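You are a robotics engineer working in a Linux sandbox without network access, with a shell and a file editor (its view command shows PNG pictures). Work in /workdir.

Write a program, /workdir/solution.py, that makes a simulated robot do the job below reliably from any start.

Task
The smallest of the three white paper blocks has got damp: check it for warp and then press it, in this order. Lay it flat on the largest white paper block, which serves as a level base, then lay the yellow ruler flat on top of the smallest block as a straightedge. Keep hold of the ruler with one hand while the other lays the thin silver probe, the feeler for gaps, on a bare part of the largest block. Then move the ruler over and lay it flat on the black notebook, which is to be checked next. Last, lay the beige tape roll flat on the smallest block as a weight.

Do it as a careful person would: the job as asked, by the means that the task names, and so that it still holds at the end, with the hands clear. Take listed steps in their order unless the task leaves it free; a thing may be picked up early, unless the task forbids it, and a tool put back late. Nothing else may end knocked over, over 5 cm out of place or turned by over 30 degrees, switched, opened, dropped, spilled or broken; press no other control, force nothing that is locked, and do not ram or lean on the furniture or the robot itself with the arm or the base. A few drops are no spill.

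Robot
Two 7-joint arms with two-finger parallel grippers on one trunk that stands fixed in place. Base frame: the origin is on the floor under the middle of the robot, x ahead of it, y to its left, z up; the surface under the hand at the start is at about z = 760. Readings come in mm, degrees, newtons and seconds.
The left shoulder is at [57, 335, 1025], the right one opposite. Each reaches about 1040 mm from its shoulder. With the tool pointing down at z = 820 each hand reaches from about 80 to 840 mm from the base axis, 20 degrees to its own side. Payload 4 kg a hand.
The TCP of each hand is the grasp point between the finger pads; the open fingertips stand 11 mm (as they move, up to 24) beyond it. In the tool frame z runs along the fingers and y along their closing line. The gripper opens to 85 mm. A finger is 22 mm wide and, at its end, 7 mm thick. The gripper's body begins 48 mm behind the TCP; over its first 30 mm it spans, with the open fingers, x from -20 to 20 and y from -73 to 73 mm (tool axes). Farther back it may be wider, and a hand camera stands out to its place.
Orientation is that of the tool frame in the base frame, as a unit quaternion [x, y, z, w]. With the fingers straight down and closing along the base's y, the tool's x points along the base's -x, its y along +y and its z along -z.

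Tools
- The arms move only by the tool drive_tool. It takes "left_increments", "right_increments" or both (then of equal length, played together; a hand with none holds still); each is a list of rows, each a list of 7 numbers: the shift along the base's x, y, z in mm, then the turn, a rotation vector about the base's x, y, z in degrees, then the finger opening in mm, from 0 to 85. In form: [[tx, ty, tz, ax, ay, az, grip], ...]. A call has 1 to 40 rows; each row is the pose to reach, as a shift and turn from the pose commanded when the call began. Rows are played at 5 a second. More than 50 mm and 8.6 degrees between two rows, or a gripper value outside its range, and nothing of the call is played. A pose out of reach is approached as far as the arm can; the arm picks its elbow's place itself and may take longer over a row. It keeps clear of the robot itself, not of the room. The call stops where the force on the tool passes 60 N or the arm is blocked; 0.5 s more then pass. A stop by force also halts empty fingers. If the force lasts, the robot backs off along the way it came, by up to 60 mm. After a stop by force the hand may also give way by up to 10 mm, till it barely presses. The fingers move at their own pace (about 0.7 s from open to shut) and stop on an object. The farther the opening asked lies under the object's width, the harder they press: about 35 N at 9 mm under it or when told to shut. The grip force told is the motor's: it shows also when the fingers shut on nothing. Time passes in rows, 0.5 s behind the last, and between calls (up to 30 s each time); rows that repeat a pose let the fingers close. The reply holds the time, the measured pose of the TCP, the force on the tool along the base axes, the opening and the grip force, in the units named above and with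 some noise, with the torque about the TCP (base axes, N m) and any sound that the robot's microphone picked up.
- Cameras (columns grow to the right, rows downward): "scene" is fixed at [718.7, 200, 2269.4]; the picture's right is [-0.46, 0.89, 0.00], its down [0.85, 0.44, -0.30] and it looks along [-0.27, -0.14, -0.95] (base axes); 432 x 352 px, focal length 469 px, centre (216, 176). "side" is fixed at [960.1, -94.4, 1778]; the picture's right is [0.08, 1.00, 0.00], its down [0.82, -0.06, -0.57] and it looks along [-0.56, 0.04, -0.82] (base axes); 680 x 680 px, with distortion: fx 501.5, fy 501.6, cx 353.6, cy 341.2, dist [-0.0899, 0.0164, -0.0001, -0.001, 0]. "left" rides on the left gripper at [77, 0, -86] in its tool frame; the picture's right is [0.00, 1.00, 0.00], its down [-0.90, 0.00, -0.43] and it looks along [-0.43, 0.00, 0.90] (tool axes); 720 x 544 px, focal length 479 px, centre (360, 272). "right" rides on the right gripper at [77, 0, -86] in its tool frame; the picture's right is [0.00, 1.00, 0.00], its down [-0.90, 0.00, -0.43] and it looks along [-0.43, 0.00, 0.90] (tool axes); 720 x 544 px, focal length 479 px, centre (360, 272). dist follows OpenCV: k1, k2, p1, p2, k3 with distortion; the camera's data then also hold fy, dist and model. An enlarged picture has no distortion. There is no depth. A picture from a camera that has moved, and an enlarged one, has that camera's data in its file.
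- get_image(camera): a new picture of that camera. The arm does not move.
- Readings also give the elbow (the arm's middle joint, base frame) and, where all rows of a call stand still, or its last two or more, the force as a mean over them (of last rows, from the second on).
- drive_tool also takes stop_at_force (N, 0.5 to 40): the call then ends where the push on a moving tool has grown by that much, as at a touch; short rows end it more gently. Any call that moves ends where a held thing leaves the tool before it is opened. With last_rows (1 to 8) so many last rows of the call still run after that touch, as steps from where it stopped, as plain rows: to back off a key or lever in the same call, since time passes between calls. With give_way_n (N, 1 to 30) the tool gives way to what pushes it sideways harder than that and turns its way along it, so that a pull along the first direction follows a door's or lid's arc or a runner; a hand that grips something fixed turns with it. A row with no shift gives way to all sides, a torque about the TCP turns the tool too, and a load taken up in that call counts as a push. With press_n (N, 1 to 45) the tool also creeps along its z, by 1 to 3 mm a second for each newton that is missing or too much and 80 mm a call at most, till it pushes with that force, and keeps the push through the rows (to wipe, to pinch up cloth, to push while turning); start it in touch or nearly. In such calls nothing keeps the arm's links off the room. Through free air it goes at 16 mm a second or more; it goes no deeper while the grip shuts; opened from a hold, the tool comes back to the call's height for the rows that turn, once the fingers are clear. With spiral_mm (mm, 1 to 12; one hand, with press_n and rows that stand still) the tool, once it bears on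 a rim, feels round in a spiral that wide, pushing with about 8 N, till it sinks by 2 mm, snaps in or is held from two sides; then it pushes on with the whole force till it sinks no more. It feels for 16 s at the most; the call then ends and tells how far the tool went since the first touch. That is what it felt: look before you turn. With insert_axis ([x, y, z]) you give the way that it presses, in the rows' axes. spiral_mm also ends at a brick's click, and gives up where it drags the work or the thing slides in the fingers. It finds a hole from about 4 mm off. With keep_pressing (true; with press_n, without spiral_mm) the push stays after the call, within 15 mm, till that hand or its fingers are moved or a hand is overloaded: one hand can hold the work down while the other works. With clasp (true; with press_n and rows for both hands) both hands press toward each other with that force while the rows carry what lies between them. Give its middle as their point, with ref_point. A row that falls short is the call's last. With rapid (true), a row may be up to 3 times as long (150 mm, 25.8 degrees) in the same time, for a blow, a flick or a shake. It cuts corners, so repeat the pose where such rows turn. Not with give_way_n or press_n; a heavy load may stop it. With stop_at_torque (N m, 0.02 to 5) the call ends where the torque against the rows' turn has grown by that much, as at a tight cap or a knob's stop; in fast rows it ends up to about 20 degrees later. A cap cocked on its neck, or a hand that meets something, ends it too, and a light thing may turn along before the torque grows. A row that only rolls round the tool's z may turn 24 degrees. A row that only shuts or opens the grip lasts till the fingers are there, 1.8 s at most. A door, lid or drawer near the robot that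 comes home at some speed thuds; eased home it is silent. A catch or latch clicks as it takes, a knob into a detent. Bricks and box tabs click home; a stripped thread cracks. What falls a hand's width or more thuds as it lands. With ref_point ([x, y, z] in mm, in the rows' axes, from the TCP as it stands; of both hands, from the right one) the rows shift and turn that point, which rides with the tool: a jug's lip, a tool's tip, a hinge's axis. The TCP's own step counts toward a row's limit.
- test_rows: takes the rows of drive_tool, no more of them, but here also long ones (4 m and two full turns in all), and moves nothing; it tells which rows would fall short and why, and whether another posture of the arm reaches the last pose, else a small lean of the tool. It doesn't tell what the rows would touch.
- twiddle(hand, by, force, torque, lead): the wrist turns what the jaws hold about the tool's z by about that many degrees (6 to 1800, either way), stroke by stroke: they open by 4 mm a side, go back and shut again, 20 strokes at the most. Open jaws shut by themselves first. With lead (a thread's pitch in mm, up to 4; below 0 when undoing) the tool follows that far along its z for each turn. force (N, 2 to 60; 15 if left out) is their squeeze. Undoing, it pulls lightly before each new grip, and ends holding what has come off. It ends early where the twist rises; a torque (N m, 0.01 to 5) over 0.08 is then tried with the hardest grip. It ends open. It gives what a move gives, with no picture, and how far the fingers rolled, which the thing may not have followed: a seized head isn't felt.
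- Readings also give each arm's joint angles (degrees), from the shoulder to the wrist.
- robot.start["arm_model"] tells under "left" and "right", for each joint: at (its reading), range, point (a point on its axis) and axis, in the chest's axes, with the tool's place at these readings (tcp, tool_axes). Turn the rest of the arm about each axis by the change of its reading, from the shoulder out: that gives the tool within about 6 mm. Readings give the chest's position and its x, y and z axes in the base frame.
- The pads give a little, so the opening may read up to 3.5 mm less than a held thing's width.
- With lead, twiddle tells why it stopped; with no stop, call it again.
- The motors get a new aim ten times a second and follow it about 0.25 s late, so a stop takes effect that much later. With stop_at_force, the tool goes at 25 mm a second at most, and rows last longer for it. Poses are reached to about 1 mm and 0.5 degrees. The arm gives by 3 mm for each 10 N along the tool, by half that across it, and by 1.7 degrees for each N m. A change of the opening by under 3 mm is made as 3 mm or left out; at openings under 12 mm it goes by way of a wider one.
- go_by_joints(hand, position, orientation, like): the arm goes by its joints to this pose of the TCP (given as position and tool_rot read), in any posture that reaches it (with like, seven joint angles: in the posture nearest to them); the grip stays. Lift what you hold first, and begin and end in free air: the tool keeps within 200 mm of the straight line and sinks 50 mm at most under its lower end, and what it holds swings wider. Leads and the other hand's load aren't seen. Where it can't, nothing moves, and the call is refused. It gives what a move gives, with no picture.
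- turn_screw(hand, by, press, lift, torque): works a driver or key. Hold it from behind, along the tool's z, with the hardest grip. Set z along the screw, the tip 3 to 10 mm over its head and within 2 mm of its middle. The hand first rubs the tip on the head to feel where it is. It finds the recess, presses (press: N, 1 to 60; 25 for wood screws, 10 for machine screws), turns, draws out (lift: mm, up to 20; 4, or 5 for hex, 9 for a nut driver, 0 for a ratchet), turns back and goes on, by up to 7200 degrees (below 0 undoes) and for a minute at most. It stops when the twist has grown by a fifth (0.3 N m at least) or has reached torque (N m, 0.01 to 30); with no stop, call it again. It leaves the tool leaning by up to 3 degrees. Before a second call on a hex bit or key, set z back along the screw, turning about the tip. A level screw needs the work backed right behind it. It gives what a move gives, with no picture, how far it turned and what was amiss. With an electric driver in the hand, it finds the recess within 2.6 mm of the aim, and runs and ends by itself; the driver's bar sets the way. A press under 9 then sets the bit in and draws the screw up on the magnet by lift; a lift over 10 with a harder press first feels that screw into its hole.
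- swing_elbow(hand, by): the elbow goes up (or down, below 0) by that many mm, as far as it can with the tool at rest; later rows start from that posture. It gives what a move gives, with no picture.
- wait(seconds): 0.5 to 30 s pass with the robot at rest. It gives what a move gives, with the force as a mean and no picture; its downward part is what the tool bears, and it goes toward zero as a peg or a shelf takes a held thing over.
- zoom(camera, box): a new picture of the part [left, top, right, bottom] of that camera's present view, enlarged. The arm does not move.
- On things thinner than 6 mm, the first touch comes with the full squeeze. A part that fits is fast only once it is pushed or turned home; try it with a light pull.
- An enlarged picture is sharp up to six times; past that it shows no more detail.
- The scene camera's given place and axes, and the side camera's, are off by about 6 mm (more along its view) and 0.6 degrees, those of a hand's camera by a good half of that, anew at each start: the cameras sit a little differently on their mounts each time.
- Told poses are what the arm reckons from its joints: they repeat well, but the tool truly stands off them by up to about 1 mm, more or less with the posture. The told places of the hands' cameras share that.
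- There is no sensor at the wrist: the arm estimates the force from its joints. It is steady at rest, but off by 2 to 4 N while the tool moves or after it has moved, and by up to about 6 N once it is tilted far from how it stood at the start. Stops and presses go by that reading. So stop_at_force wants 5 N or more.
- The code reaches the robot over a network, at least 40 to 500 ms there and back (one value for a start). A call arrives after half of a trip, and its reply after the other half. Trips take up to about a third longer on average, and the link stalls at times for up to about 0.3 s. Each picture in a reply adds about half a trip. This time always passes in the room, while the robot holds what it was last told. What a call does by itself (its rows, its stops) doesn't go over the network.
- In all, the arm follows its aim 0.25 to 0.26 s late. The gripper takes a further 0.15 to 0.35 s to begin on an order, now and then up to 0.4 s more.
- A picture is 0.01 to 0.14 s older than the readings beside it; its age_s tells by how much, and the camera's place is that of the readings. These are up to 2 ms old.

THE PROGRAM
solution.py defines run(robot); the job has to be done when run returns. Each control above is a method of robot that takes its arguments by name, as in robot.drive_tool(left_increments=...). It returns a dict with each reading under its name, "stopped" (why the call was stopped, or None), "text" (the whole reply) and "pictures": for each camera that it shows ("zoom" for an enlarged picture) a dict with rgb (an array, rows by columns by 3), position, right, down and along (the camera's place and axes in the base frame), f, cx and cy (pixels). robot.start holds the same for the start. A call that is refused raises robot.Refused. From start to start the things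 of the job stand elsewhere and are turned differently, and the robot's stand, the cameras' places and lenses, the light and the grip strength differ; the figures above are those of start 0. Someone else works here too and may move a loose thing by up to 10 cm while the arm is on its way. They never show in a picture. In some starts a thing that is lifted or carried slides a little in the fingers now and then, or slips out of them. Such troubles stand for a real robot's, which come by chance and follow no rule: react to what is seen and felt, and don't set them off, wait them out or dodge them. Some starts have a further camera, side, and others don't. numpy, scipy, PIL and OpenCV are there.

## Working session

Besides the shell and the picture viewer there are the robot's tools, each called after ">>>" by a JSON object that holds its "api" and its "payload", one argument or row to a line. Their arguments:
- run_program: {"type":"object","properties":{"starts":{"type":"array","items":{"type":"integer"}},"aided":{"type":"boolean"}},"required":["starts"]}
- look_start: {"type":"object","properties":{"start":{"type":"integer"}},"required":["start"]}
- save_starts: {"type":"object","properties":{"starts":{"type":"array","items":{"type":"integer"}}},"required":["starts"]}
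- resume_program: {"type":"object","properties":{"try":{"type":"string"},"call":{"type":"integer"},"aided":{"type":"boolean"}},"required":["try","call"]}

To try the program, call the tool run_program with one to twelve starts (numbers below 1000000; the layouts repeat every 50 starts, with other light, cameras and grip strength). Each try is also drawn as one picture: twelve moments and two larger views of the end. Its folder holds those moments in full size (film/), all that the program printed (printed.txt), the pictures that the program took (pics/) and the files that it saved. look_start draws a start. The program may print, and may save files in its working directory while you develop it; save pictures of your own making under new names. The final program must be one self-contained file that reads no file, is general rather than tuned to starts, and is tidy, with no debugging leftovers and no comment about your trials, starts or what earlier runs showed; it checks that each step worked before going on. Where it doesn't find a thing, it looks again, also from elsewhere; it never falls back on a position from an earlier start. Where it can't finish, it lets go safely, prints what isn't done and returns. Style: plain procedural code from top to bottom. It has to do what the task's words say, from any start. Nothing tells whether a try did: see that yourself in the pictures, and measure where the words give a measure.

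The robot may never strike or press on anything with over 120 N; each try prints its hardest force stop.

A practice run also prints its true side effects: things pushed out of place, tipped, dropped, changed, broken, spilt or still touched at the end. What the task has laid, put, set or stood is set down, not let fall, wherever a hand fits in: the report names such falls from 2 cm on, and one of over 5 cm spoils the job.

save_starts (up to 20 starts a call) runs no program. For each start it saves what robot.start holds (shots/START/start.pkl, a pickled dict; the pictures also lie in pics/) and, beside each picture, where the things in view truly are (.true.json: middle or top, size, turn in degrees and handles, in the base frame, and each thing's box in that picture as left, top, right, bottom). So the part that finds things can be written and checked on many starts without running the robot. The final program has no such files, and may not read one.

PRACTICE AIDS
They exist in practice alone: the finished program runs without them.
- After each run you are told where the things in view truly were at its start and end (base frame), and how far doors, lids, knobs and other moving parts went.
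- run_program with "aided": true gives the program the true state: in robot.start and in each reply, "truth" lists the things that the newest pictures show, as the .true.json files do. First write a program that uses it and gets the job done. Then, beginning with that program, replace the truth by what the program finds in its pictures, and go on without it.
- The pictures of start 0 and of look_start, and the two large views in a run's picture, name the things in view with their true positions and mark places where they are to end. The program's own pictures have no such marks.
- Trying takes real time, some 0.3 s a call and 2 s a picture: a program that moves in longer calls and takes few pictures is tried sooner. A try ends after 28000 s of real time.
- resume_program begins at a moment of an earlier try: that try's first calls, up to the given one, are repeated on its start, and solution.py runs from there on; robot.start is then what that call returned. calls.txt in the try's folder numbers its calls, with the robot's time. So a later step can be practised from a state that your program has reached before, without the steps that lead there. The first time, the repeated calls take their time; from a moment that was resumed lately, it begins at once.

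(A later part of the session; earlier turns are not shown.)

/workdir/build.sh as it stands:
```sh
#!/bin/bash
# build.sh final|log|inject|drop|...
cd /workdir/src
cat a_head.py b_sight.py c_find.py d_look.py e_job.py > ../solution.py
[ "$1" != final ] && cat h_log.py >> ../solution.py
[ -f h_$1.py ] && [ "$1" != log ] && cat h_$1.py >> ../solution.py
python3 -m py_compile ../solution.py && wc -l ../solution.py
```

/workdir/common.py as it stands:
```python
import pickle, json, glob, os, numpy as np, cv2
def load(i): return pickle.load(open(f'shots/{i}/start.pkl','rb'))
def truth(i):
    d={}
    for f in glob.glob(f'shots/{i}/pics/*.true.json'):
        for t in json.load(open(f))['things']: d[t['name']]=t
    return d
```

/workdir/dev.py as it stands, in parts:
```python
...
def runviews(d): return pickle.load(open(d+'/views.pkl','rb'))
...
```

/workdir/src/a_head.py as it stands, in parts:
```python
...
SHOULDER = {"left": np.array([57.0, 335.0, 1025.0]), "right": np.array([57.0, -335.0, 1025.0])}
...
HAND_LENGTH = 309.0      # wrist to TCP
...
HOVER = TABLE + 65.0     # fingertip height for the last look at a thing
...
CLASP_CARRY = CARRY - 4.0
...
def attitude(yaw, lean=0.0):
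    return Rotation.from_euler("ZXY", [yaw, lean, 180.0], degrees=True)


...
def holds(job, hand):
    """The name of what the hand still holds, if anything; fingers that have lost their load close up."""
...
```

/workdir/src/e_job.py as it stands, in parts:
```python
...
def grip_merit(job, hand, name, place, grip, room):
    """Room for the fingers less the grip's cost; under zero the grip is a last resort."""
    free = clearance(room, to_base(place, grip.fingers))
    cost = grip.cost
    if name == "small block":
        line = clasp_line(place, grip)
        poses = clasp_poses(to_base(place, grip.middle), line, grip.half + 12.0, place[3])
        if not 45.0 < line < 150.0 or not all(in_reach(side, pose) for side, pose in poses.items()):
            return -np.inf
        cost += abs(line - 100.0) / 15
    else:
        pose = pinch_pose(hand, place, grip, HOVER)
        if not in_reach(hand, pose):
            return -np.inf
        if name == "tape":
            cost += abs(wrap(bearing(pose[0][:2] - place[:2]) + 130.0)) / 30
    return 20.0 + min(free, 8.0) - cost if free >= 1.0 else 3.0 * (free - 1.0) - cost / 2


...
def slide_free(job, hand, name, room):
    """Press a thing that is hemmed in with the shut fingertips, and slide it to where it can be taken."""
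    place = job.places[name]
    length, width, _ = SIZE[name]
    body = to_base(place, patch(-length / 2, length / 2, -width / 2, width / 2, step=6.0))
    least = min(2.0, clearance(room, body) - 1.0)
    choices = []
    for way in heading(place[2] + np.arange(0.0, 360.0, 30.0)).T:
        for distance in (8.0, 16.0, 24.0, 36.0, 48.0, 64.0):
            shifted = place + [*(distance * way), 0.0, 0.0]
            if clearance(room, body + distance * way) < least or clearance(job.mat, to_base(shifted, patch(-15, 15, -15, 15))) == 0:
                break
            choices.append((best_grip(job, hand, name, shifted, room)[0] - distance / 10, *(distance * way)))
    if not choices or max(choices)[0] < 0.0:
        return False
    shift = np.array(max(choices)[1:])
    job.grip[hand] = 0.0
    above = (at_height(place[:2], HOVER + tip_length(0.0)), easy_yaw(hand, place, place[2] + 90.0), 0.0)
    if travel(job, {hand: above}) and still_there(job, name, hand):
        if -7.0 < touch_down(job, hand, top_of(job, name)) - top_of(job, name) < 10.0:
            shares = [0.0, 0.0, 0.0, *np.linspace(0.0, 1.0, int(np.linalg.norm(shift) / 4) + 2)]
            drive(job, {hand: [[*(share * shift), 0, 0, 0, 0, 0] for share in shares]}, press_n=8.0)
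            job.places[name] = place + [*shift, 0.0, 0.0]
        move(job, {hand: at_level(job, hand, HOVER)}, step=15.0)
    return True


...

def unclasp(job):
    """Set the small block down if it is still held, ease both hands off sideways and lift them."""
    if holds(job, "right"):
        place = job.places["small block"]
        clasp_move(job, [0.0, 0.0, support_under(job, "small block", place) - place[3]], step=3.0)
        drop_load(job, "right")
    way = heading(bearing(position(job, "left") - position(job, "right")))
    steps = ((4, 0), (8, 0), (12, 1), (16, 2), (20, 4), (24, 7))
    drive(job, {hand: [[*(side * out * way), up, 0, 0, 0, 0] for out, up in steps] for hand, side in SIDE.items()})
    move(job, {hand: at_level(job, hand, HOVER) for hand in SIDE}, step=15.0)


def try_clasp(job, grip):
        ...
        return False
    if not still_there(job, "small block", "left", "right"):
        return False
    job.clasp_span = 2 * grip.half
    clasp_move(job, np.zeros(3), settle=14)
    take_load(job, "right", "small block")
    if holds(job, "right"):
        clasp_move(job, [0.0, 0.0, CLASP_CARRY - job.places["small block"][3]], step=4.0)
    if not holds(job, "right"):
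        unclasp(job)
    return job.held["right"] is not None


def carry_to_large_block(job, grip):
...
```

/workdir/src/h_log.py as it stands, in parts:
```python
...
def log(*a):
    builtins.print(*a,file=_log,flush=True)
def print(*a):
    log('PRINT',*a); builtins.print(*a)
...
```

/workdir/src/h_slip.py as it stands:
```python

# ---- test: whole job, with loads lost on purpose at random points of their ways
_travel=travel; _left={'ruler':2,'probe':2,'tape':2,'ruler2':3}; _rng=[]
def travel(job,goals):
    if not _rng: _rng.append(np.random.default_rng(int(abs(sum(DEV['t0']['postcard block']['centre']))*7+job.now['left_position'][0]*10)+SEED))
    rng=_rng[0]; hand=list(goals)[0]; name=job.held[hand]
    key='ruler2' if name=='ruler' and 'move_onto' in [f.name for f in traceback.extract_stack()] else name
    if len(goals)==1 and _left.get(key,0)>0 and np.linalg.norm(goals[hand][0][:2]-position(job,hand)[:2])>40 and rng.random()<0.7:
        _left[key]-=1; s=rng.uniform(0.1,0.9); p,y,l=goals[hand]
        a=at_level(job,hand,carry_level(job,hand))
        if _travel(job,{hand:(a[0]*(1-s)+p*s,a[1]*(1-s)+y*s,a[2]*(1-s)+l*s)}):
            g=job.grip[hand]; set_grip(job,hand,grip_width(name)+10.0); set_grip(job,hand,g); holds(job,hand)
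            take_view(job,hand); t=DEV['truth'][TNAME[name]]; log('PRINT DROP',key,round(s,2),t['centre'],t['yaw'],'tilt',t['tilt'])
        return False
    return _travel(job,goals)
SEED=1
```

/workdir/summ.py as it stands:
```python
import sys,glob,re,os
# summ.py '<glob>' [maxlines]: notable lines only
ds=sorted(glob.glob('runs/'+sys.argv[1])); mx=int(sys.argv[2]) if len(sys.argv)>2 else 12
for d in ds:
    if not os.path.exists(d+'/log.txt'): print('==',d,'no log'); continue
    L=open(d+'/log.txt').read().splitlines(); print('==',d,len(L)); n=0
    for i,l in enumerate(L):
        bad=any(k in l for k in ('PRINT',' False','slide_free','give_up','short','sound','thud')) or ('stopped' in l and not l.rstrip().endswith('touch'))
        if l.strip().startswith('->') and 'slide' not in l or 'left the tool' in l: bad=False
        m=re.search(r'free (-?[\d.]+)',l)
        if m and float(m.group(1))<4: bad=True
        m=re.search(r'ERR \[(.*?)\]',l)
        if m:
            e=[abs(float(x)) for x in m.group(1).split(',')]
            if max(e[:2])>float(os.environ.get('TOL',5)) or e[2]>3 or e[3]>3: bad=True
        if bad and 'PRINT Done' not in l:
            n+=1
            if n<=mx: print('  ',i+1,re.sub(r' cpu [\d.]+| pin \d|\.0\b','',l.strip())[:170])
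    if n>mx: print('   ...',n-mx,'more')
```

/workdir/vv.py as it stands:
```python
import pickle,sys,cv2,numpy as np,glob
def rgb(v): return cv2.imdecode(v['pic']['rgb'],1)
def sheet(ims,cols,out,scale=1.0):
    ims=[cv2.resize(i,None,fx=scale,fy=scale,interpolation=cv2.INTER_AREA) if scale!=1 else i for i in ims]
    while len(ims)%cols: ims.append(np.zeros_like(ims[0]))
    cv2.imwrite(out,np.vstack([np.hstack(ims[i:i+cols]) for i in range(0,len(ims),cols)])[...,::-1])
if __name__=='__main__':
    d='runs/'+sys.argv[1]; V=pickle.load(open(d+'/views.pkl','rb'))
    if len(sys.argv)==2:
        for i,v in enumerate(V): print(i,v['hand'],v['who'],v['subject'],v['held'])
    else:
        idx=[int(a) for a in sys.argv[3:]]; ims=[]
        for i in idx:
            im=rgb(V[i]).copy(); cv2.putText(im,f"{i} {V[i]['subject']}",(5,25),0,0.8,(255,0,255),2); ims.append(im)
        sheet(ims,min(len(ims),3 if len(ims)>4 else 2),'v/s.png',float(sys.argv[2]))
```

```bash
cd /workdir && sed -n '12,90p' runs/023_start128/log.txt | cut -c1-230
```

```text
    view 6 left survey None
    view 7 right survey None
calibrate
   mounts [ 0.3  0.6 -3.8 -0.3 -0.3  0. ] [-0.2 -0.7 -0.5  0.3  0.1 -0.4] cpu 3.7
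   recognise large block True [518.3, 30.8, 97.4, 760.0] ERR [-0.7, -0.2, 0.4, 0.0] cpu 2.0 seen 1.00 agree 0.98 worst 0.95 pin 1 at [518.0, 31.0, 97.0, 760.0]
   recognise small block True [516.7, -329.1, 96.7, 760.0] ERR [0.7, -0.1, -0.3, 0.0] cpu 1.1 seen 1.00 agree 1.00 worst 0.99 pin 1 at [517.0, -329.0, 97.0, 760.0]
   recognise notebook True [486.4, 334.0, 83.3, 760.0] ERR [-2.6, 1.0, 0.3, 0.0] cpu 1.9 seen 1.00 agree 0.99 worst 0.98 pin 1 at [486.0, 334.0, 83.0, 760.0]
   recognise ruler True [610.6, 350.2, 89.9, 760.0] ERR [0.6, 0.2, -0.1, 0.4] cpu 2.1 seen 1.00 agree 1.00 worst 1.00 pin 1 at [611.0, 350.0, 90.0, 760.0]
   recognise probe True [649.4, -190.0, 267.1, 760.0] ERR [1.2, -0.9, 0.1, -0.4] cpu 4.6 seen 1.00 agree 0.98 worst 0.97 pin 0 at [649.0, -190.0, 267.0, 760.0]
   recognise tape True [492.1, -516.3, 0.0, 760.0] ERR [1.1, -0.3, 0.0, 0.4] cpu 0.8 seen 1.00 agree 0.90 worst 0.67 pin 1 at [492.0, -516.0, 0.0, 760.0]
   grip small block mid [0. 0.] turn 0.0 open None free 32.8
try_clasp
    13 t33.8 try_clasp |l [506.3, -235.5, 850.9] y7 F[-2.0, 2.1, -0.2] g0.0 j110 |r [526.4, -421.5, 850.3] y7 F[0.4, 0.6, 0.3] g0.0 j168 
    view 8 left still_there small block
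    view 9 right still_there small block
   confirm small block True [516.0, -329.9, 95.9, 760.0] ERR [0.0, -0.9, -1.1, 0.0] cpu 0.1 seen 1.00 agree 0.97 worst 0.94 pin 1 at [516.0, -330.0, 96.0, 760.0]
    16 t36.2 try_clasp |l [506.2, -239.8, 812.2] y6 F[-0.9, 1.3, -1.5] g0.0 j110 |r [526.0, -420.5, 813.8] y6 F[-0.8, -1.2, -0.5] g0.0 j166 
        >> postcard block [573.0, -381.0, 765.0] -81.0 tilt 0
    17 t38.8 try_clasp |l [505.9, -238.6, 792.5] y6 F[-2.3, -2.3, 0.9] g0.0 j110 |r [525.6, -421.4, 794.0] y6 F[-2.2, -1.6, -0.3] g0.0 j166 stopped in row 10 (right hand): touch
    18 t40.0 try_clasp |l [506.2, -238.4, 790.6] y6 F[-2.0, 0.2, 1.6] g0.0 j110 |r [525.5, -421.6, 794.1] y6 F[-2.2, -2.3, 0.2] g0.0 j166 stopped in row 3 (right hand): touch
    19 t41.2 try_clasp |l [506.1, -238.0, 788.8] y6 F[-2.5, 0.9, 1.2] g0.0 j110 |r [525.5, -421.8, 794.1] y6 F[-2.2, -1.6, -0.2] g0.0 j166 stopped in row 3 (right hand): touch
PRINT A hand met something beside the small block.
  -> try_clasp False
    20 t42.4 lay_small_block |l [506.3, -237.5, 819.2] y6 F[-1.3, 0.2, 1.8] g0.0 j110 |r [525.2, -421.6, 818.9] y6 F[-0.7, -0.8, -0.8] g0.0 j166 
    21 t43.4 lay_small_block |l [506.2, -238.4, 848.3] y5 F[-3.6, 0.6, 2.1] g0.0 j111 |r [526.0, -422.3, 848.8] y6 F[-1.0, -1.8, 0.1] g0.0 j167 
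    22 t47.9 park |l [440.3, 459.2, 979.6] y45 F[-1.8, 3.6, -0.7] g0.0 j138 
find right small block
    23 t50.7 find |r [464.7, -322.3, 1102.7] y-9 F[-1.1, -0.8, -1.5] g85.3 j144 
    view 10 right find small block
   recognise small block True [574.5, -381.7, 98.8, 760.0] ERR [1.5, -0.7, -0.2, 0.0] cpu 0.3 seen 1.00 agree 1.00 worst 1.00 pin 1 at [575.0, -382.0, 99.0, 760.0]
   grip small block mid [ 0. 12.] turn 0.0 open None free 23.4
try_clasp
    25 t56.7 try_clasp |l [548.6, -290.3, 851.5] y9 F[-0.6, 1.5, 0.4] g0.0 j118 |r [576.8, -474.0, 851.1] y9 F[0.8, -1.5, -0.7] g0.0 j175 
    view 11 left still_there small block
    view 12 right still_there small block
   confirm small block True [573.6, -381.8, 97.7, 760.0] ERR [0.6, -0.8, -1.3, 0.0] cpu 0.1 seen 1.00 agree 0.95 worst 0.91 pin 1 at [574.0, -382.0, 98.0, 760.0]
    28 t59.2 try_clasp |l [548.9, -293.6, 811.8] y8 F[-1.8, 0.3, -0.7] g0.0 j119 |r [574.0, -474.9, 812.8] y8 F[-0.7, -2.9, 0.9] g0.0 j174 
    29 t61.6 try_clasp |l [549.5, -291.6, 785.7] y7 F[-2.0, -0.2, -1.6] g0.0 j120 |r [574.2, -474.9, 786.3] y8 F[0.4, -1.4, -1.3] g0.0 j174 
    view 13 left still_there small block
    view 14 right still_there small block
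   confirm small block True [573.7, -380.0, 100.4, 760.0] ERR [0.7, 1.0, 1.4, 0.0] cpu 0.1 seen 0.34 agree 0.96 worst 0.95 pin 0 at [574.0, -380.0, 100.0, 760.0]
    32 t63.2 clasp_move |l [554.3, -297.4, 786.4] y8 F[-3.4, 14.6, 4.7] g0.0 j122 |r [572.2, -466.9, 786.6] y7 F[2.5, -14.0, 0.3] g0.0 j172  left hand out of reach, approached as far as the arm can: row 3 (row 3: joint 4 at its en
        >> postcard block [575.0, -381.0, 765.0] -83.0 tilt 0
    33 t64.0 clasp_move |l [554.5, -296.2, 786.5] y8 F[-2.1, 15.8, 4.9] g0.0 j122 |r [572.1, -465.0, 787.3] y7 F[1.7, -16.1, -0.3] g0.0 j171  left hand out of reach, approached as far as the arm can: row 1 (row 1: joint 4 at its e
        >> postcard block [575.0, -379.0, 765.0] -83.0 tilt 0
  -> try_clasp True
    34 t65.0 clasp_move |l [557.3, -292.4, 786.5] y8 F[-2.1, 19.4, 4.6] g0.0 j124 |r [570.4, -461.2, 787.1] y7 F[2.0, -21.4, 0.3] g0.0 j170  left hand out of reach, approached as far as the arm can: row 2 (row 2: joint 4 at its en
        >> postcard block [576.0, -376.0, 765.0] -85.0 tilt 0
    35 t73.7 clasp_move |l [493.0, 150.1, 787.6] y5 F[-5.3, 20.1, 8.2] g0.0 j128 |r [511.5, -17.2, 786.4] y5 F[1.6, -24.4, 2.3] g0.0 j117 
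        >> postcard block [514.0, 68.0, 766.0] -83.0 tilt 0
        >> large paper block [498.0, 289.0, 765.0] -88.0 tilt 0
        >> ruler [614.0, 351.0, 761.0] -88.0 tilt 0
        >> notebook [471.0, 523.0, 766.0] -178.0 tilt 0
    view 15 left still_there large block
    view 16 right still_there large block
   confirm large block False [518.3, 30.8, 97.4, 760.0] ERR [20.3, -258.2, 5.4, 0.0] cpu 0.1 seen 0.16 agree 0.12 worst 0.10 pin 0 at [516.0, 29.0, 93.0, 760.0]
find_under_load right large block
    38 t77.7 clasp_move |l [588.6, 73.9, 814.3] y6 F[-2.3, 21.5, -0.6] g0.0 j131 |r [605.7, -93.5, 818.1] y5 F[1.6, -21.0, -0.2] g0.0 j135 
        >> postcard block [609.0, -8.0, 795.0] -83.0 tilt 1
    view 17 left find_under_load large block
    view 18 right find_under_load large block
   recognise large block False [518.3, 30.8, 97.4, 760.0] ERR [20.3, -258.2, 5.4, 0.0] cpu 0.3 seen 0.10 agree 0.18 worst 0.00 pin 0 at [598.0, 28.0, 96.0, 760.0]
    41 t81.3 clasp_move |l [577.2, 170.2, 816.4] y6 F[-4.9, 22.6, 0.9] g0.0 j137 |r [595.2, 2.7, 817.3] y5 F[0.7, -21.3, -2.0] g0.0 j130 
        >> postcard block [598.0, 88.0, 795.0] -83.0 tilt 0
    view 19 left find_under_load large block
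    view 20 right find_under_load large block
   recognise large block False [518.3, 30.8, 97.4, 760.0] ERR [20.3, -258.2, 5.4, 0.0] cpu 0.6 seen 0.13 agree 0.43 worst 0.00 pin 0 at [546.0, 48.0, 90.0, 760.0]
    44 t85.3 clasp_move |l [485.3, 190.4, 818.6] y6 F[-3.6, 23.5, 0.0] g0.0 j133 |r [504.1, 23.4, 817.7] y5 F[2.8, -22.4, -0.6] g0.0 j117 
        >> postcard block [507.0, 109.0, 796.0] -82.0 tilt 0
    view 21 left find_under_load large block
    view 22 right find_under_load large block
   recognise large block False [518.3, 30.8, 97.4, 760.0] ERR [20.3, -258.2, 5.4, 0.0] cpu 0.8 seen 0.43 agree 0.35 worst 0.15 pin 1 at [502.0, 141.0, 92.0, 760.0]
    47 t88.4 clasp_move |l [456.0, 150.9, 819.1] y5 F[-1.3, 21.3, 0.9] g0.0 j126 |r [474.1, -16.2, 819.3] y5 F[0.7, -20.6, -0.6] g0.0 j115 
        >> postcard block [477.0, 69.0, 797.0] -83.0 tilt 0
    view 23 left find_under_load large block
    view 24 right find_under_load large block
   recognise large block False [518.3, 30.8, 97.4, 760.0] ERR [20.3, -258.2, 5.4, 0.0] cpu 1.0 seen 0.77 agree 0.34 worst 0.00 pin 1 at [487.0, 46.0, 92.0, 760.0]
    50 t93.1 clasp_move |l [457.3, 51.5, 817.1] y5 F[-4.3, 21.0, 0.0] g0.0 j116 |r [473.8, -116.3, 819.9] y5 F[0.3, -21.3, -1.2] g0.0 j122 
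        >> postcard block [478.0, -31.0, 797.0] -83.0 tilt 1
```

View /workdir/runs/023_start128/film.png

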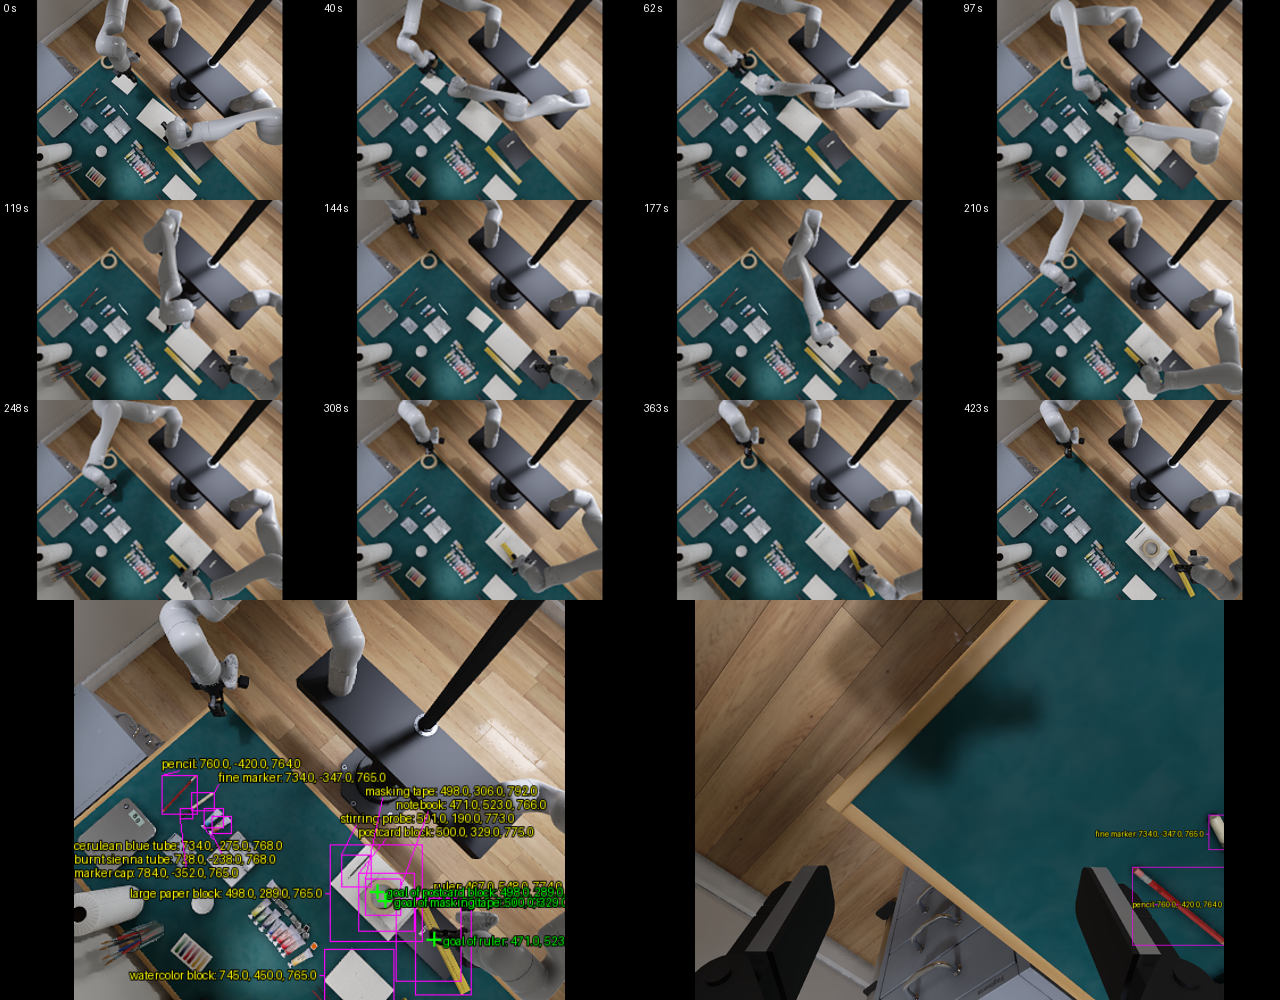

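```bash
cd /workdir && export OMP_NUM_THREADS=1 && grep -h "out of reach" runs/02[0-3]*/log.txt runs/01[89]*/log.txt | cut -c1-330 | head -20; python3 - <<'EOF'
from dev import *
for p,y in (([554.3,-297.4,786.4],8),([554.5,-296.2,786.5],8),([557.3,-292.4,786.5],8),([549.5,-291.6,785.7],7),([548.6,-290.3,851.5],9)):
    w=np.array(p)-attitude(y,-15).apply([0,0,HAND_LENGTH]); print(np.round(w),np.linalg.norm(w-SHOULDER['left']))
import pickle
R=runviews('runs/023_start128')
for i in (11,13): print(R[i]['now']['left_joint angles'],R[i]['now']['left_elbow'],R[i]['now']['left_position'],R[i]['now']['left_tool_rot'])
from common import load
s=load(0); 
for j in s['arm_model']['left']['joints'] if 'joints' in s['arm_model']['left'] else s['arm_model']['left']: print(j)
EOF
cat v/survey.log | awk '{print $2,$3,$4}' | sort | uniq -c | sort -k1nr | head -3; grep -c True v/survey.log; grep -v True v/survey.log | head
```

```text
    32 t63.2 clasp_move |l [554.3, -297.4, 786.4] y8 F[-3.4, 14.6, 4.7] g0.0 j122 |r [572.2, -466.9, 786.6] y7 F[2.5, -14.0, 0.3] g0.0 j172  left hand out of reach, approached as far as the arm can: row 3 (row 3: joint 4 at its end (1 is at the shoulder); short by 0.0 mm and 0.0 degrees)
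    33 t64.0 clasp_move |l [554.5, -296.2, 786.5] y8 F[-2.1, 15.8, 4.9] g0.0 j122 |r [572.1, -465.0, 787.3] y7 F[1.7, -16.1, -0.3] g0.0 j171  left hand out of reach, approached as far as the arm can: row 1 (row 1: joint 4 at its end (1 is at the shoulder); short by 1.0 mm and 0.0 degrees)
    34 t65.0 clasp_move |l [557.3, -292.4, 786.5] y8 F[-2.1, 19.4, 4.6] g0.0 j124 |r [570.4, -461.2, 787.1] y7 F[2.0, -21.4, 0.3] g0.0 j170  left hand out of reach, approached as far as the arm can: row 2 (row 2: joint 4 at its end (1 is at the shoulder); short by 2.0 mm and 0.0 degrees)
    244 t399.5 lay_on |r [469.5, 268.7, 836.1] y-40 F[-1.1, 0.2, -2.0] g18.7 j84  right hand out of reach, approached as far as the arm can: row 17 (row 17: joint 4 at its end (1 is at the shoulder); short by 23.0 mm and 0.0 degrees)
    245 t400.4 lay_on |r [468.5, 270.9, 835.6] y-40 F[0.7, -0.7, -1.3] g18.7 j84  right hand out of reach, approached as far as the arm can: row 1 (row 1: joint 4 at its end (1 is at the shoulder); short by 21.0 mm and 0.0 degrees)
    250 t408.4 let_go |r [467.5, 269.0, 860.0] y-40 F[-1.1, -0.9, 0.4] g31.3 j84  right hand out of reach, approached as far as the arm can: row 4 (row 4: joint 4 at its end (1 is at the shoulder); short by 8.0 mm and 0.0 degrees)
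PRINT Stopped: the tape is out of reach. Not done: lay the tape on the small block.
[ 543. -218. 1085.] 738.9040909217945
[ 543. -217. 1085.] 738.1459882027257
[ 546. -213. 1085.] 737.1636353230427
[ 540. -212. 1084.] 732.1222653193549
[ 536. -211. 1150.] 737.2911839992487
[45.6, 76.7, -39.3, 12.0, 31.4, 80.4, 118.4] [350.9, 43.0, 1125.1] [548.6, -290.3, 851.5] [-0.076, 0.988, -0.131, 0.013]
[44.3, 80.5, -38.9, 16.0, 30.8, 74.0, 119.5] [362.1, 46.1, 1098.1] [549.5, -291.6, 785.7] [-0.065, 0.989, -0.13, 0.006]
at
range
point
axis
slides
tcp
tool_axes
     36 block True s1.00
     19 True s1.00 a0.99
     16 True s1.00 a1.00
114
```

```bash
cd /workdir && export OMP_NUM_THREADS=1 && python3 - <<'EOF'
def sub(f,a,b):
    s=open(f).read(); assert s.count(a)==1,(f,a,s.count(a)); open(f,'w').write(s.replace(a,b))
f='src/e_job.py'
sub(f,'line, grip.half + 12.0, place[3])','line, grip.half, HOVER)')
sub(f,'(8.0, 16.0, 24.0, 36.0, 48.0, 64.0)','(8.0, 16.0, 24.0, 36.0, 48.0, 64.0, 80.0, 96.0, 112.0)')
sub(f,'''def unclasp(job):''','''def clasp_is_up(job):
    """Whether the hands hold the small block high enough to carry it over the other things."""
    return holds(job, "right") and job.places["small block"][3] > CLASP_CARRY - 6.0


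def unclasp(job):''')
sub(f,'''    if not holds(job, "right"):
        unclasp(job)
    return job.held["right"] is not None
''','''    if clasp_is_up(job):
        return True
    unclasp(job)
    return False
''')
sub(f,'''        if not holds(job, "right"):
            return


# ---------------------------------------------------------------- the steps''','''        if not clasp_is_up(job):
            return


# ---------------------------------------------------------------- the steps''')
EOF
python3 - <<'EOF'
# heights of the clasp while carrying, in recent runs
import glob,re,numpy as np
Z=[]
for d in sorted(glob.glob('/workdir/runs/01[5-9]*')+glob.glob('/workdir/runs/02*')):
    try: L=open(d+'/log.txt').read().splitlines()
    except: continue
    z0=None; zs=[]; on=False
    for i,l in enumerate(L):
        m=re.search(r'clasp_move \|l \[.*?, .*?, (.*?)\].*\|r \[.*?, .*?, (.*?)\]',l)
        if m: zs.append(float(m.group(2)))
        if 'unclasp' in l and zs:
            if len(zs)>=4: Z.append((round(min(zs[1:-1])-zs[0],1),round(zs[1]-zs[0],1),d[-12:]))
            zs=[]
print(len(Z),sorted(Z)[:12])
EOF
```

```text
65 [(-0.2, 0.7, '023_start128'), (18.9, 18.9, '/018_start79'), (24.5, 28.9, '/015_start65'), (24.9, 32.3, '019_start103'), (25.3, 31.5, '019_start101'), (25.3, 31.6, '023_start127'), (25.4, 31.1, '/018_start77'), (25.6, 31.6, '020_start114'), (25.7, 27.9, '023_start128'), (25.7, 31.3, '019_start102'), (25.9, 32.0, '019_start105'), (26.0, 30.8, '020_start115')]
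```

```bash
cd /workdir && sed -i 's/> CLASP_CARRY - 6.0/> CLASP_CARRY - 12.0/' src/e_job.py && python3 summ.py '023_start12[3679]' 40 | grep -v "is not in the" | cut -c1-175
```

```text
== runs/023_start123 595
   81 PRINT DROP probe 0.68 [611, -398, 763] -66 tilt 30
   106 PRINT DROP ruler 0.59 [603, 438, 761] -90 tilt 0
   200 PRINT DROP ruler 0.46 [531, 127, 781] -172 tilt 0
   247 PRINT DROP probe 0.3 [592, -293, 763] -47 tilt 90
   283 slide_free left ruler
   284 -> slide_free False
   375 PRINT DROP ruler2 0.22 [520, 147, 781] -160 tilt 0
   404 PRINT DROP ruler2 0.66 [498, 275, 774] -113 tilt 0
   453 PRINT DROP ruler2 0.74 [489, 323, 774] -95 tilt 0
   550 PRINT DROP tape 0.5 [506, -83, 782] -68 tilt 10
== runs/023_start126 345
   78 PRINT DROP probe 0.3 [619, -309, 763] 115 tilt 30
   80 slide_free left ruler
   81 45 t83.3 slide_free |l [610.6, 350.4, 848.4] y-0 F[3.1, 1.3, -0.4] g0 j151
   86 49 t92.3 slide_free |l [634.7, 350.3, 786.7] y0 F[-1.2, 0.2, 7.3] g0 j151
   88 50 t94 slide_free |l [633.9, 349.8, 844.6] y0 F[2.4, -0.8, -0.2] g0 j153
   89 -> slide_free True
   103 PRINT The fingers met something beside the ruler.
   131 PRINT DROP ruler 0.41 [631, 366, 761] -90 tilt 0
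   181 PRINT DROP ruler 0.13 [613, 330, 761] -100 tilt 0
   189 slide_free left ruler
   190 101 t174.5 slide_free |l [612.9, 329.1, 848.2] y-10 F[1.7, -0.6, 1.9] g0 j157
   195 105 t183.2 slide_free |l [628.3, 327, 786.6] y-10 F[-3.1, 3, 9.3] g0 j156
   197 106 t184.9 slide_free |l [628.9, 326.3, 843.9] y-10 F[1.7, 1.6, -0.3] g0 j159
   198 -> slide_free True
   262 PRINT DROP ruler2 0.5 [497, 227, 778] -135 tilt 2
== runs/023_start127 466
   45 confirm large block False [473.4, 29.1, 155.3, 760] ERR [-31.6, -23.9, 1.3, 0] seen 0.22 agree 0.31 worst 0.26 at [474, 37, 161, 760]
   51 recognise large block False [473.4, 29.1, 155.3, 760] ERR [-31.6, -23.9, 1.3, 0] seen 0.09 agree 0.85 worst 0.84 at [435, 135, 167, 760]
   56 recognise large block False [473.4, 29.1, 155.3, 760] ERR [-31.6, -23.9, 1.3, 0] seen 0.22 agree 1.00 worst 1.00 at [506, 52, 154, 760]
   61 recognise large block False [473.4, 29.1, 155.3, 760] ERR [-31.6, -23.9, 1.3, 0] seen 0.27 agree 1.00 worst 1.00 at [491, 59, 154, 760]
   126 PRINT DROP ruler 0.32 [459, 178, 775] 20 tilt 16
   133 recognise ruler True [456.7, 177.5, 20.7, 769.5] ERR [-2.3, -0.5, 0.7, -4.1] seen 1.00 agree 0.99 worst 0.90 at [457, 178, 21, 770]
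   138 confirm ruler True [456.9, 177, 20.1, 769.5] ERR [-2.1, -1, 0.1, -4.1] seen 0.69 agree 0.99 worst 0.99 at [457, 177, 20, 770]
   142 confirm ruler True [457.1, 176.4, 19.8, 769.5] ERR [-1.9, -1.6, -0.2, -4.1] seen 0.21 agree 0.99 worst 0.99 at [457, 176, 20, 770]
   159 recognise ruler True [454.8, 177.6, 18.3, 769.5] ERR [-2.2, -0.4, 0.3, -4.1] seen 1.00 agree 0.99 worst 0.89 at [455, 178, 18, 770]
   164 confirm ruler True [454.9, 177.3, 17.9, 769.5] ERR [-2.1, -0.7, -0.1, -4.1] seen 0.49 agree 0.99 worst 0.99 at [455, 177, 18, 770]
   168 confirm ruler True [455.2, 176.5, 17.5, 769.5] ERR [-1.8, -1.5, -0.5, -4.1] seen 0.18 agree 1.00 worst 1.00 at [455, 176, 18, 770]
   179 recognise ruler True [448.9, 181.5, 19.2, 769.5] ERR [-6.1, -1.5, 0.2, -0.1] seen 1.00 agree 0.94 worst 0.65 at [449, 182, 19, 770]
   184 confirm ruler True [449.1, 181, 18.7, 769.5] ERR [-5.9, -2, -0.3, -0.1] seen 0.60 agree 0.99 worst 0.99 at [449, 181, 19, 770]
   188 confirm ruler True [449.1, 180.9, 18.9, 769.5] ERR [-5.9, -2.1, -0.1, -0.1] seen 0.21 agree 1.00 worst 0.99 at [449, 181, 19, 770]
   266 PRINT DROP ruler2 0.72 [475, 332, 761] 37 tilt 0
   273 slide_free left ruler
   274 142 t216.9 slide_free |l [473.8, 331, 849.6] y127 F[-1, -0.9, 0.8] g0 j38
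   279 146 t226.6 slide_free |l [495.6, 303.8, 786.9] y127 F[-2.7, 2.8, 9.4] g0 j32
   281 147 t228.2 slide_free |l [495.4, 302.2, 845.7] y127 F[-0.5, -0.9, -1.2] g0 j35
   282 -> slide_free True
   309 PRINT DROP ruler2 0.19 [491, 330, 761] 37 tilt 0
   316 slide_free left ruler
   317 164 t256 slide_free |l [491.6, 328.7, 849.4] y128 F[-0.5, -0.9, 0.3] g0 j37
   322 168 t264.9 slide_free |l [496.3, 306.1, 786.8] y128 F[-0.8, 2.9, 7.4] g0 j32
   324 169 t266.7 slide_free |l [495, 304.4, 845.5] y128 F[0.3, 0, -0.5] g0 j34
   325 -> slide_free True
   395 PRINT DROP tape 0.27 [463, -250, 772] 150 tilt 0
   424 PRINT DROP tape 0.69 [461, -40, 783] 148 tilt 11
== runs/023_start129 353
   96 PRINT DROP ruler 0.43 [479, 189, 774] -130 tilt 6
   127 PRINT DROP ruler 0.73 [447, 83, 781] -166 tilt 0
   196 PRINT DROP ruler2 0.88 [392, 469, 774] -111 tilt 0
   226 PRINT DROP ruler2 0.83 [386, 515, 774] -103 tilt 0
   253 confirm notebook False [384.3, 524.4, 78.3, 760] ERR [-2.7, 2.4, 0.3, 0] seen 0.31 agree 0.00 worst 0.00 at [384, 524, 78, 760]
   254 PRINT The notebook is not under the ruler as it should be.
   263 PRINT DROP ruler2 0.84 [440, 588, 774] -102 tilt 0
   294 confirm notebook True [392.1, 519.1, 78.5, 760] ERR [5.1, -2.9, 0.5, 0] seen 0.29 agree 1.00 worst 1.00 at [392, 519, 78, 760]
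   300 confirm notebook True [392.2, 519.1, 78.5, 760] ERR [5.2, -2.9, 0.5, 0] seen 0.15 agree 1.00 worst 1.00 at [392, 519, 79, 760]
```

```bash
cd /workdir && export OMP_NUM_THREADS=1 && sed -n '246,256p' runs/023_start129/log.txt | cut -c1-200; sed -n '90,112p' runs/023_start126/log.txt | cut -c1-200
```

```text
    128 t207.3 try_pinch |l [388.0, 515.7, 815.6] y77 F[-0.7, 1.1, -0.9] g34.0 j103 
        >> ruler [388.0, 514.0, 794.0] -103.0 tilt 0
  -> try_pinch True
lay_on left notebook
    129 t208.2 lay_on |l [385.7, 525.1, 818.4] y78 F[0.5, -0.9, 0.0] g34.0 j104 
        >> ruler [386.0, 524.0, 796.0] -102.0 tilt 1
    view 40 left still_there notebook
   confirm notebook False [384.3, 524.4, 78.3, 760.0] ERR [-2.7, 2.4, 0.3, 0.0] cpu 0.0 seen 0.31 agree 0.00 worst 0.00 pin 0 at [384.0, 524.0, 78.0, 760.0]
PRINT The notebook is not under the ruler as it should be.
find_under_load left notebook
    131 t210.1 shift_load |l [439.2, 589.6, 817.8] y78 F[-1.9, 0.6, 0.5] g34.0 j110 
find left ruler
    51 t95.8 find |l [583.4, 340.8, 1104.6] y12 F[1.7, 1.3, 0.0] g85.2 j150 
    view 19 left find ruler
   recognise ruler True [633.7, 350.1, 90.1, 760.0] ERR [-0.3, -0.9, 0.1, 0.4] cpu 0.7 seen 1.00 agree 1.00 worst 0.99 pin 1 at [634.0, 350.0, 90.0, 760.0]
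   grip ruler mid [0. 0.] turn 0.0 open 46.0 free 11.2
try_pinch left ruler
    53 t100.7 try_pinch |l [634.0, 349.2, 845.0] y90 F[1.8, -1.0, -1.2] g46.1 j73 
    view 20 left still_there ruler
   confirm ruler True [634.8, 351.2, 90.1, 760.0] ERR [0.8, 0.2, 0.1, 0.4] cpu 0.0 seen 0.78 agree 1.00 worst 1.00 pin 1 at [635.0, 351.0, 90.0, 760.0]
    55 t102.8 try_pinch |l [634.6, 351.5, 817.9] y90 F[0.1, 0.0, 1.5] g46.1 j72 
        >> ruler [653.0, 272.0, 761.0] -90.0 tilt 0
    56 t106.4 touch_down |l [635.9, 351.7, 784.3] y90 F[-0.1, 0.5, 2.9] g46.1 j72 stopped in row 15 (left hand): touch
    57 t107.8 touch_down |l [635.8, 351.8, 784.3] y90 F[2.6, 0.8, 1.7] g46.1 j72 stopped in row 4 (left hand): touch
PRINT The fingers met something beside the ruler.
  -> try_pinch False
    58 t109.4 pick_up |l [634.8, 351.1, 845.6] y90 F[2.6, 0.9, 0.7] g46.1 j74 
find left ruler
    59 t112.4 find |l [583.5, 341.5, 1104.0] y12 F[1.8, 0.0, 0.6] g85.2 j150 
    view 21 left find ruler
   recognise ruler True [652.7, 272.0, 90.1, 760.0] ERR [-0.3, -0.0, 0.1, 0.4] cpu 0.7 seen 1.00 agree 1.00 worst 0.99 pin 1 at [653.0, 272.0, 90.0, 760.0]
   grip ruler mid [0. 0.] turn 0.0 open 46.0 free 38.4
try_pinch left ruler
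    61 t116.4 try_pinch |l [653.7, 272.0, 846.8] y90 F[2.6, -1.1, -1.3] g46.1 j68 
```

```bash
cd /workdir && export OMP_NUM_THREADS=1 && timeout 100 python3 vv.py 023_start129 0.6 38 39 40 41 42 46; sed -n '256,300p' runs/023_start129/log.txt | grep -v ">>" | cut -c1-150
```

```text
    131 t210.1 shift_load |l [439.2, 589.6, 817.8] y78 F[-1.9, 0.6, 0.5] g34.0 j110 
    132 t211.7 set_grip |l [439.2, 589.5, 818.1] y78 F[-2.1, 1.0, 0.8] g44.0 j110 
    133 t213.2 set_grip |l [439.2, 589.5, 818.1] y78 F[-2.1, 1.0, 0.8] g22.0 j110 
PRINT The ruler is not in the left hand.
    view 41 left travel notebook
PRINT DROP ruler2 0.84 [440.0, 588.0, 774.0] -102.0 tilt 0
    135 t214.5 park |r [439.9, -459.8, 979.8] y-45 F[0.3, -2.3, 2.6] g18.0 j129 
find left notebook
    136 t216.8 find |l [345.0, 490.4, 1104.3] y40 F[-2.3, 1.7, 0.3] g85.2 j164 
    view 42 left find notebook
   recognise notebook True [389.0, 519.6, 78.4, 760.0] ERR [2.0, -2.4, 0.4, 0.0] cpu 0.5 seen 0.93 agree 0.99 worst 0.98 pin 1 at [389.0, 520.0, 78.0,
  -> lay_on False
pick_up left ruler
find left ruler
    138 t218.9 find |l [401.7, 553.5, 1103.3] y43 F[-0.4, 1.8, -0.3] g85.2 j154 
    view 43 left find ruler
   recognise ruler True [440.6, 587.3, 78.3, 772.5] ERR [0.6, -0.7, 0.3, -0.1] cpu 0.7 seen 1.00 agree 0.99 worst 0.85 pin 1 at [441.0, 587.0, 78.0, 7
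   grip ruler mid [0. 0.] turn 0.0 open 46.0 free 94.2
try_pinch left ruler
    140 t222.0 try_pinch |l [440.7, 587.1, 846.9] y78 F[-2.8, 1.8, -0.8] g46.4 j111 
    view 44 left still_there ruler
   confirm ruler True [441.9, 587.1, 78.3, 772.5] ERR [1.9, -0.9, 0.3, -0.1] cpu 0.0 seen 0.68 agree 1.00 worst 1.00 pin 0 at [442.0, 587.0, 78.0, 772
    142 t223.5 try_pinch |l [441.6, 586.9, 817.6] y79 F[-1.2, 1.7, 1.2] g46.4 j108 
    143 t226.4 touch_down |l [442.0, 586.6, 794.7] y79 F[0.1, -0.1, 1.2] g46.4 j108 stopped in row 11 (left hand): touch
    view 45 left still_there ruler
   confirm ruler True [442.3, 587.0, 78.3, 772.5] ERR [2.3, -1.0, 0.3, -0.1] cpu 0.0 seen 0.22 agree 1.00 worst 1.00 pin 0 at [442.0, 587.0, 78.0, 772
    145 t227.8 shut_on |l [442.2, 586.9, 794.6] y79 F[-0.2, -0.3, 4.3] g46.4 j108 
    146 t229.5 set_grip |l [442.1, 587.2, 796.4] y79 F[0.9, 0.1, 6.5] g34.0 j108 
    147 t230.8 try_pinch |l [441.5, 586.7, 816.2] y79 F[-1.4, 1.0, 0.8] g34.0 j109 
  -> try_pinch True
lay_on left notebook
    148 t232.3 lay_on |l [389.1, 520.0, 819.1] y78 F[0.0, 1.1, -0.3] g34.0 j103 
    view 46 left still_there notebook
   confirm notebook True [392.1, 519.1, 78.5, 760.0] ERR [5.1, -2.9, 0.5, 0.0] cpu 0.1 seen 0.29 agree 1.00 worst 1.00 pin 0 at [392.0, 519.0, 78.0, 7
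    150 t233.7 lay_on |l [392.2, 519.3, 818.5] y78 F[0.5, 1.3, 0.1] g34.0 j102 
    151 t236.2 touch_down |l [391.6, 519.7, 796.4] y78 F[-1.8, 2.4, 2.0] g34.0 j100 stopped in row 9 (left hand): touch
    view 47 left still_there notebook
   confirm notebook True [392.2, 519.1, 78.5, 760.0] ERR [5.2, -2.9, 0.5, 0.0] cpu 0.0 seen 0.15 agree 1.00 worst 1.00 pin 0 at [392.0, 519.0, 79.0, 7
```

View /workdir/v/s.png

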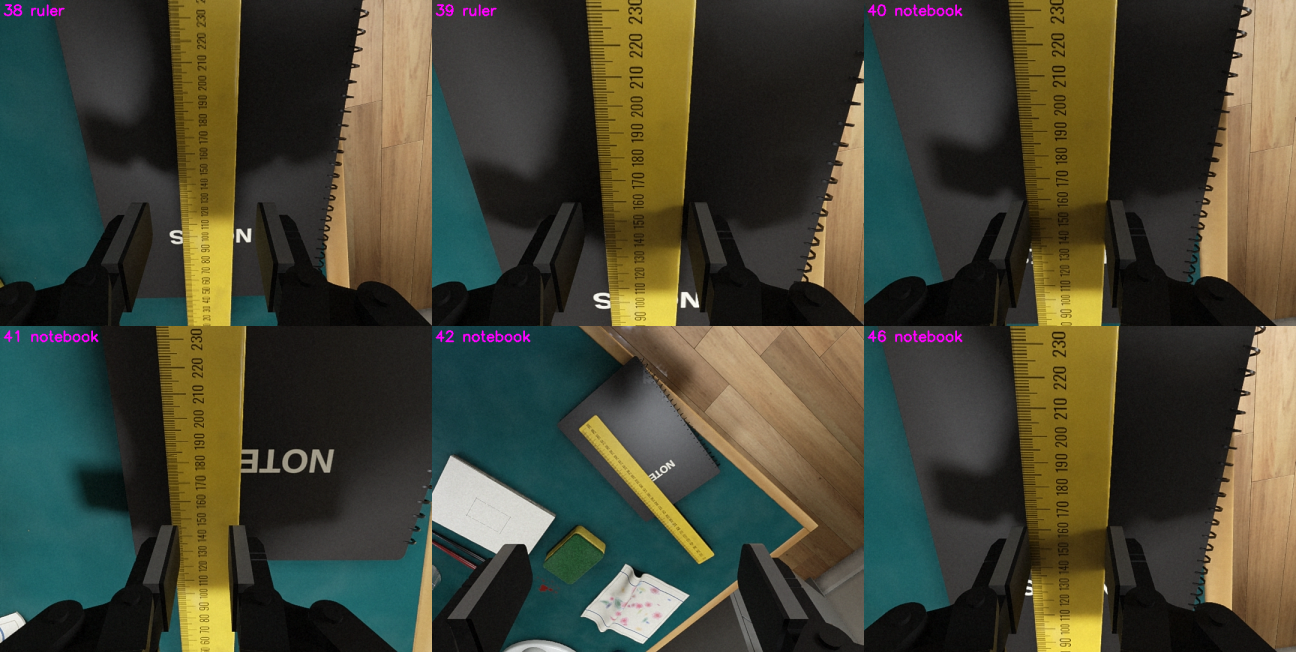

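```bash
cd /workdir && sed -i 's/SEED=1/SEED=2/' src/h_slip.py && ./build.sh slip
```

```text
1464 ../solution.py
```

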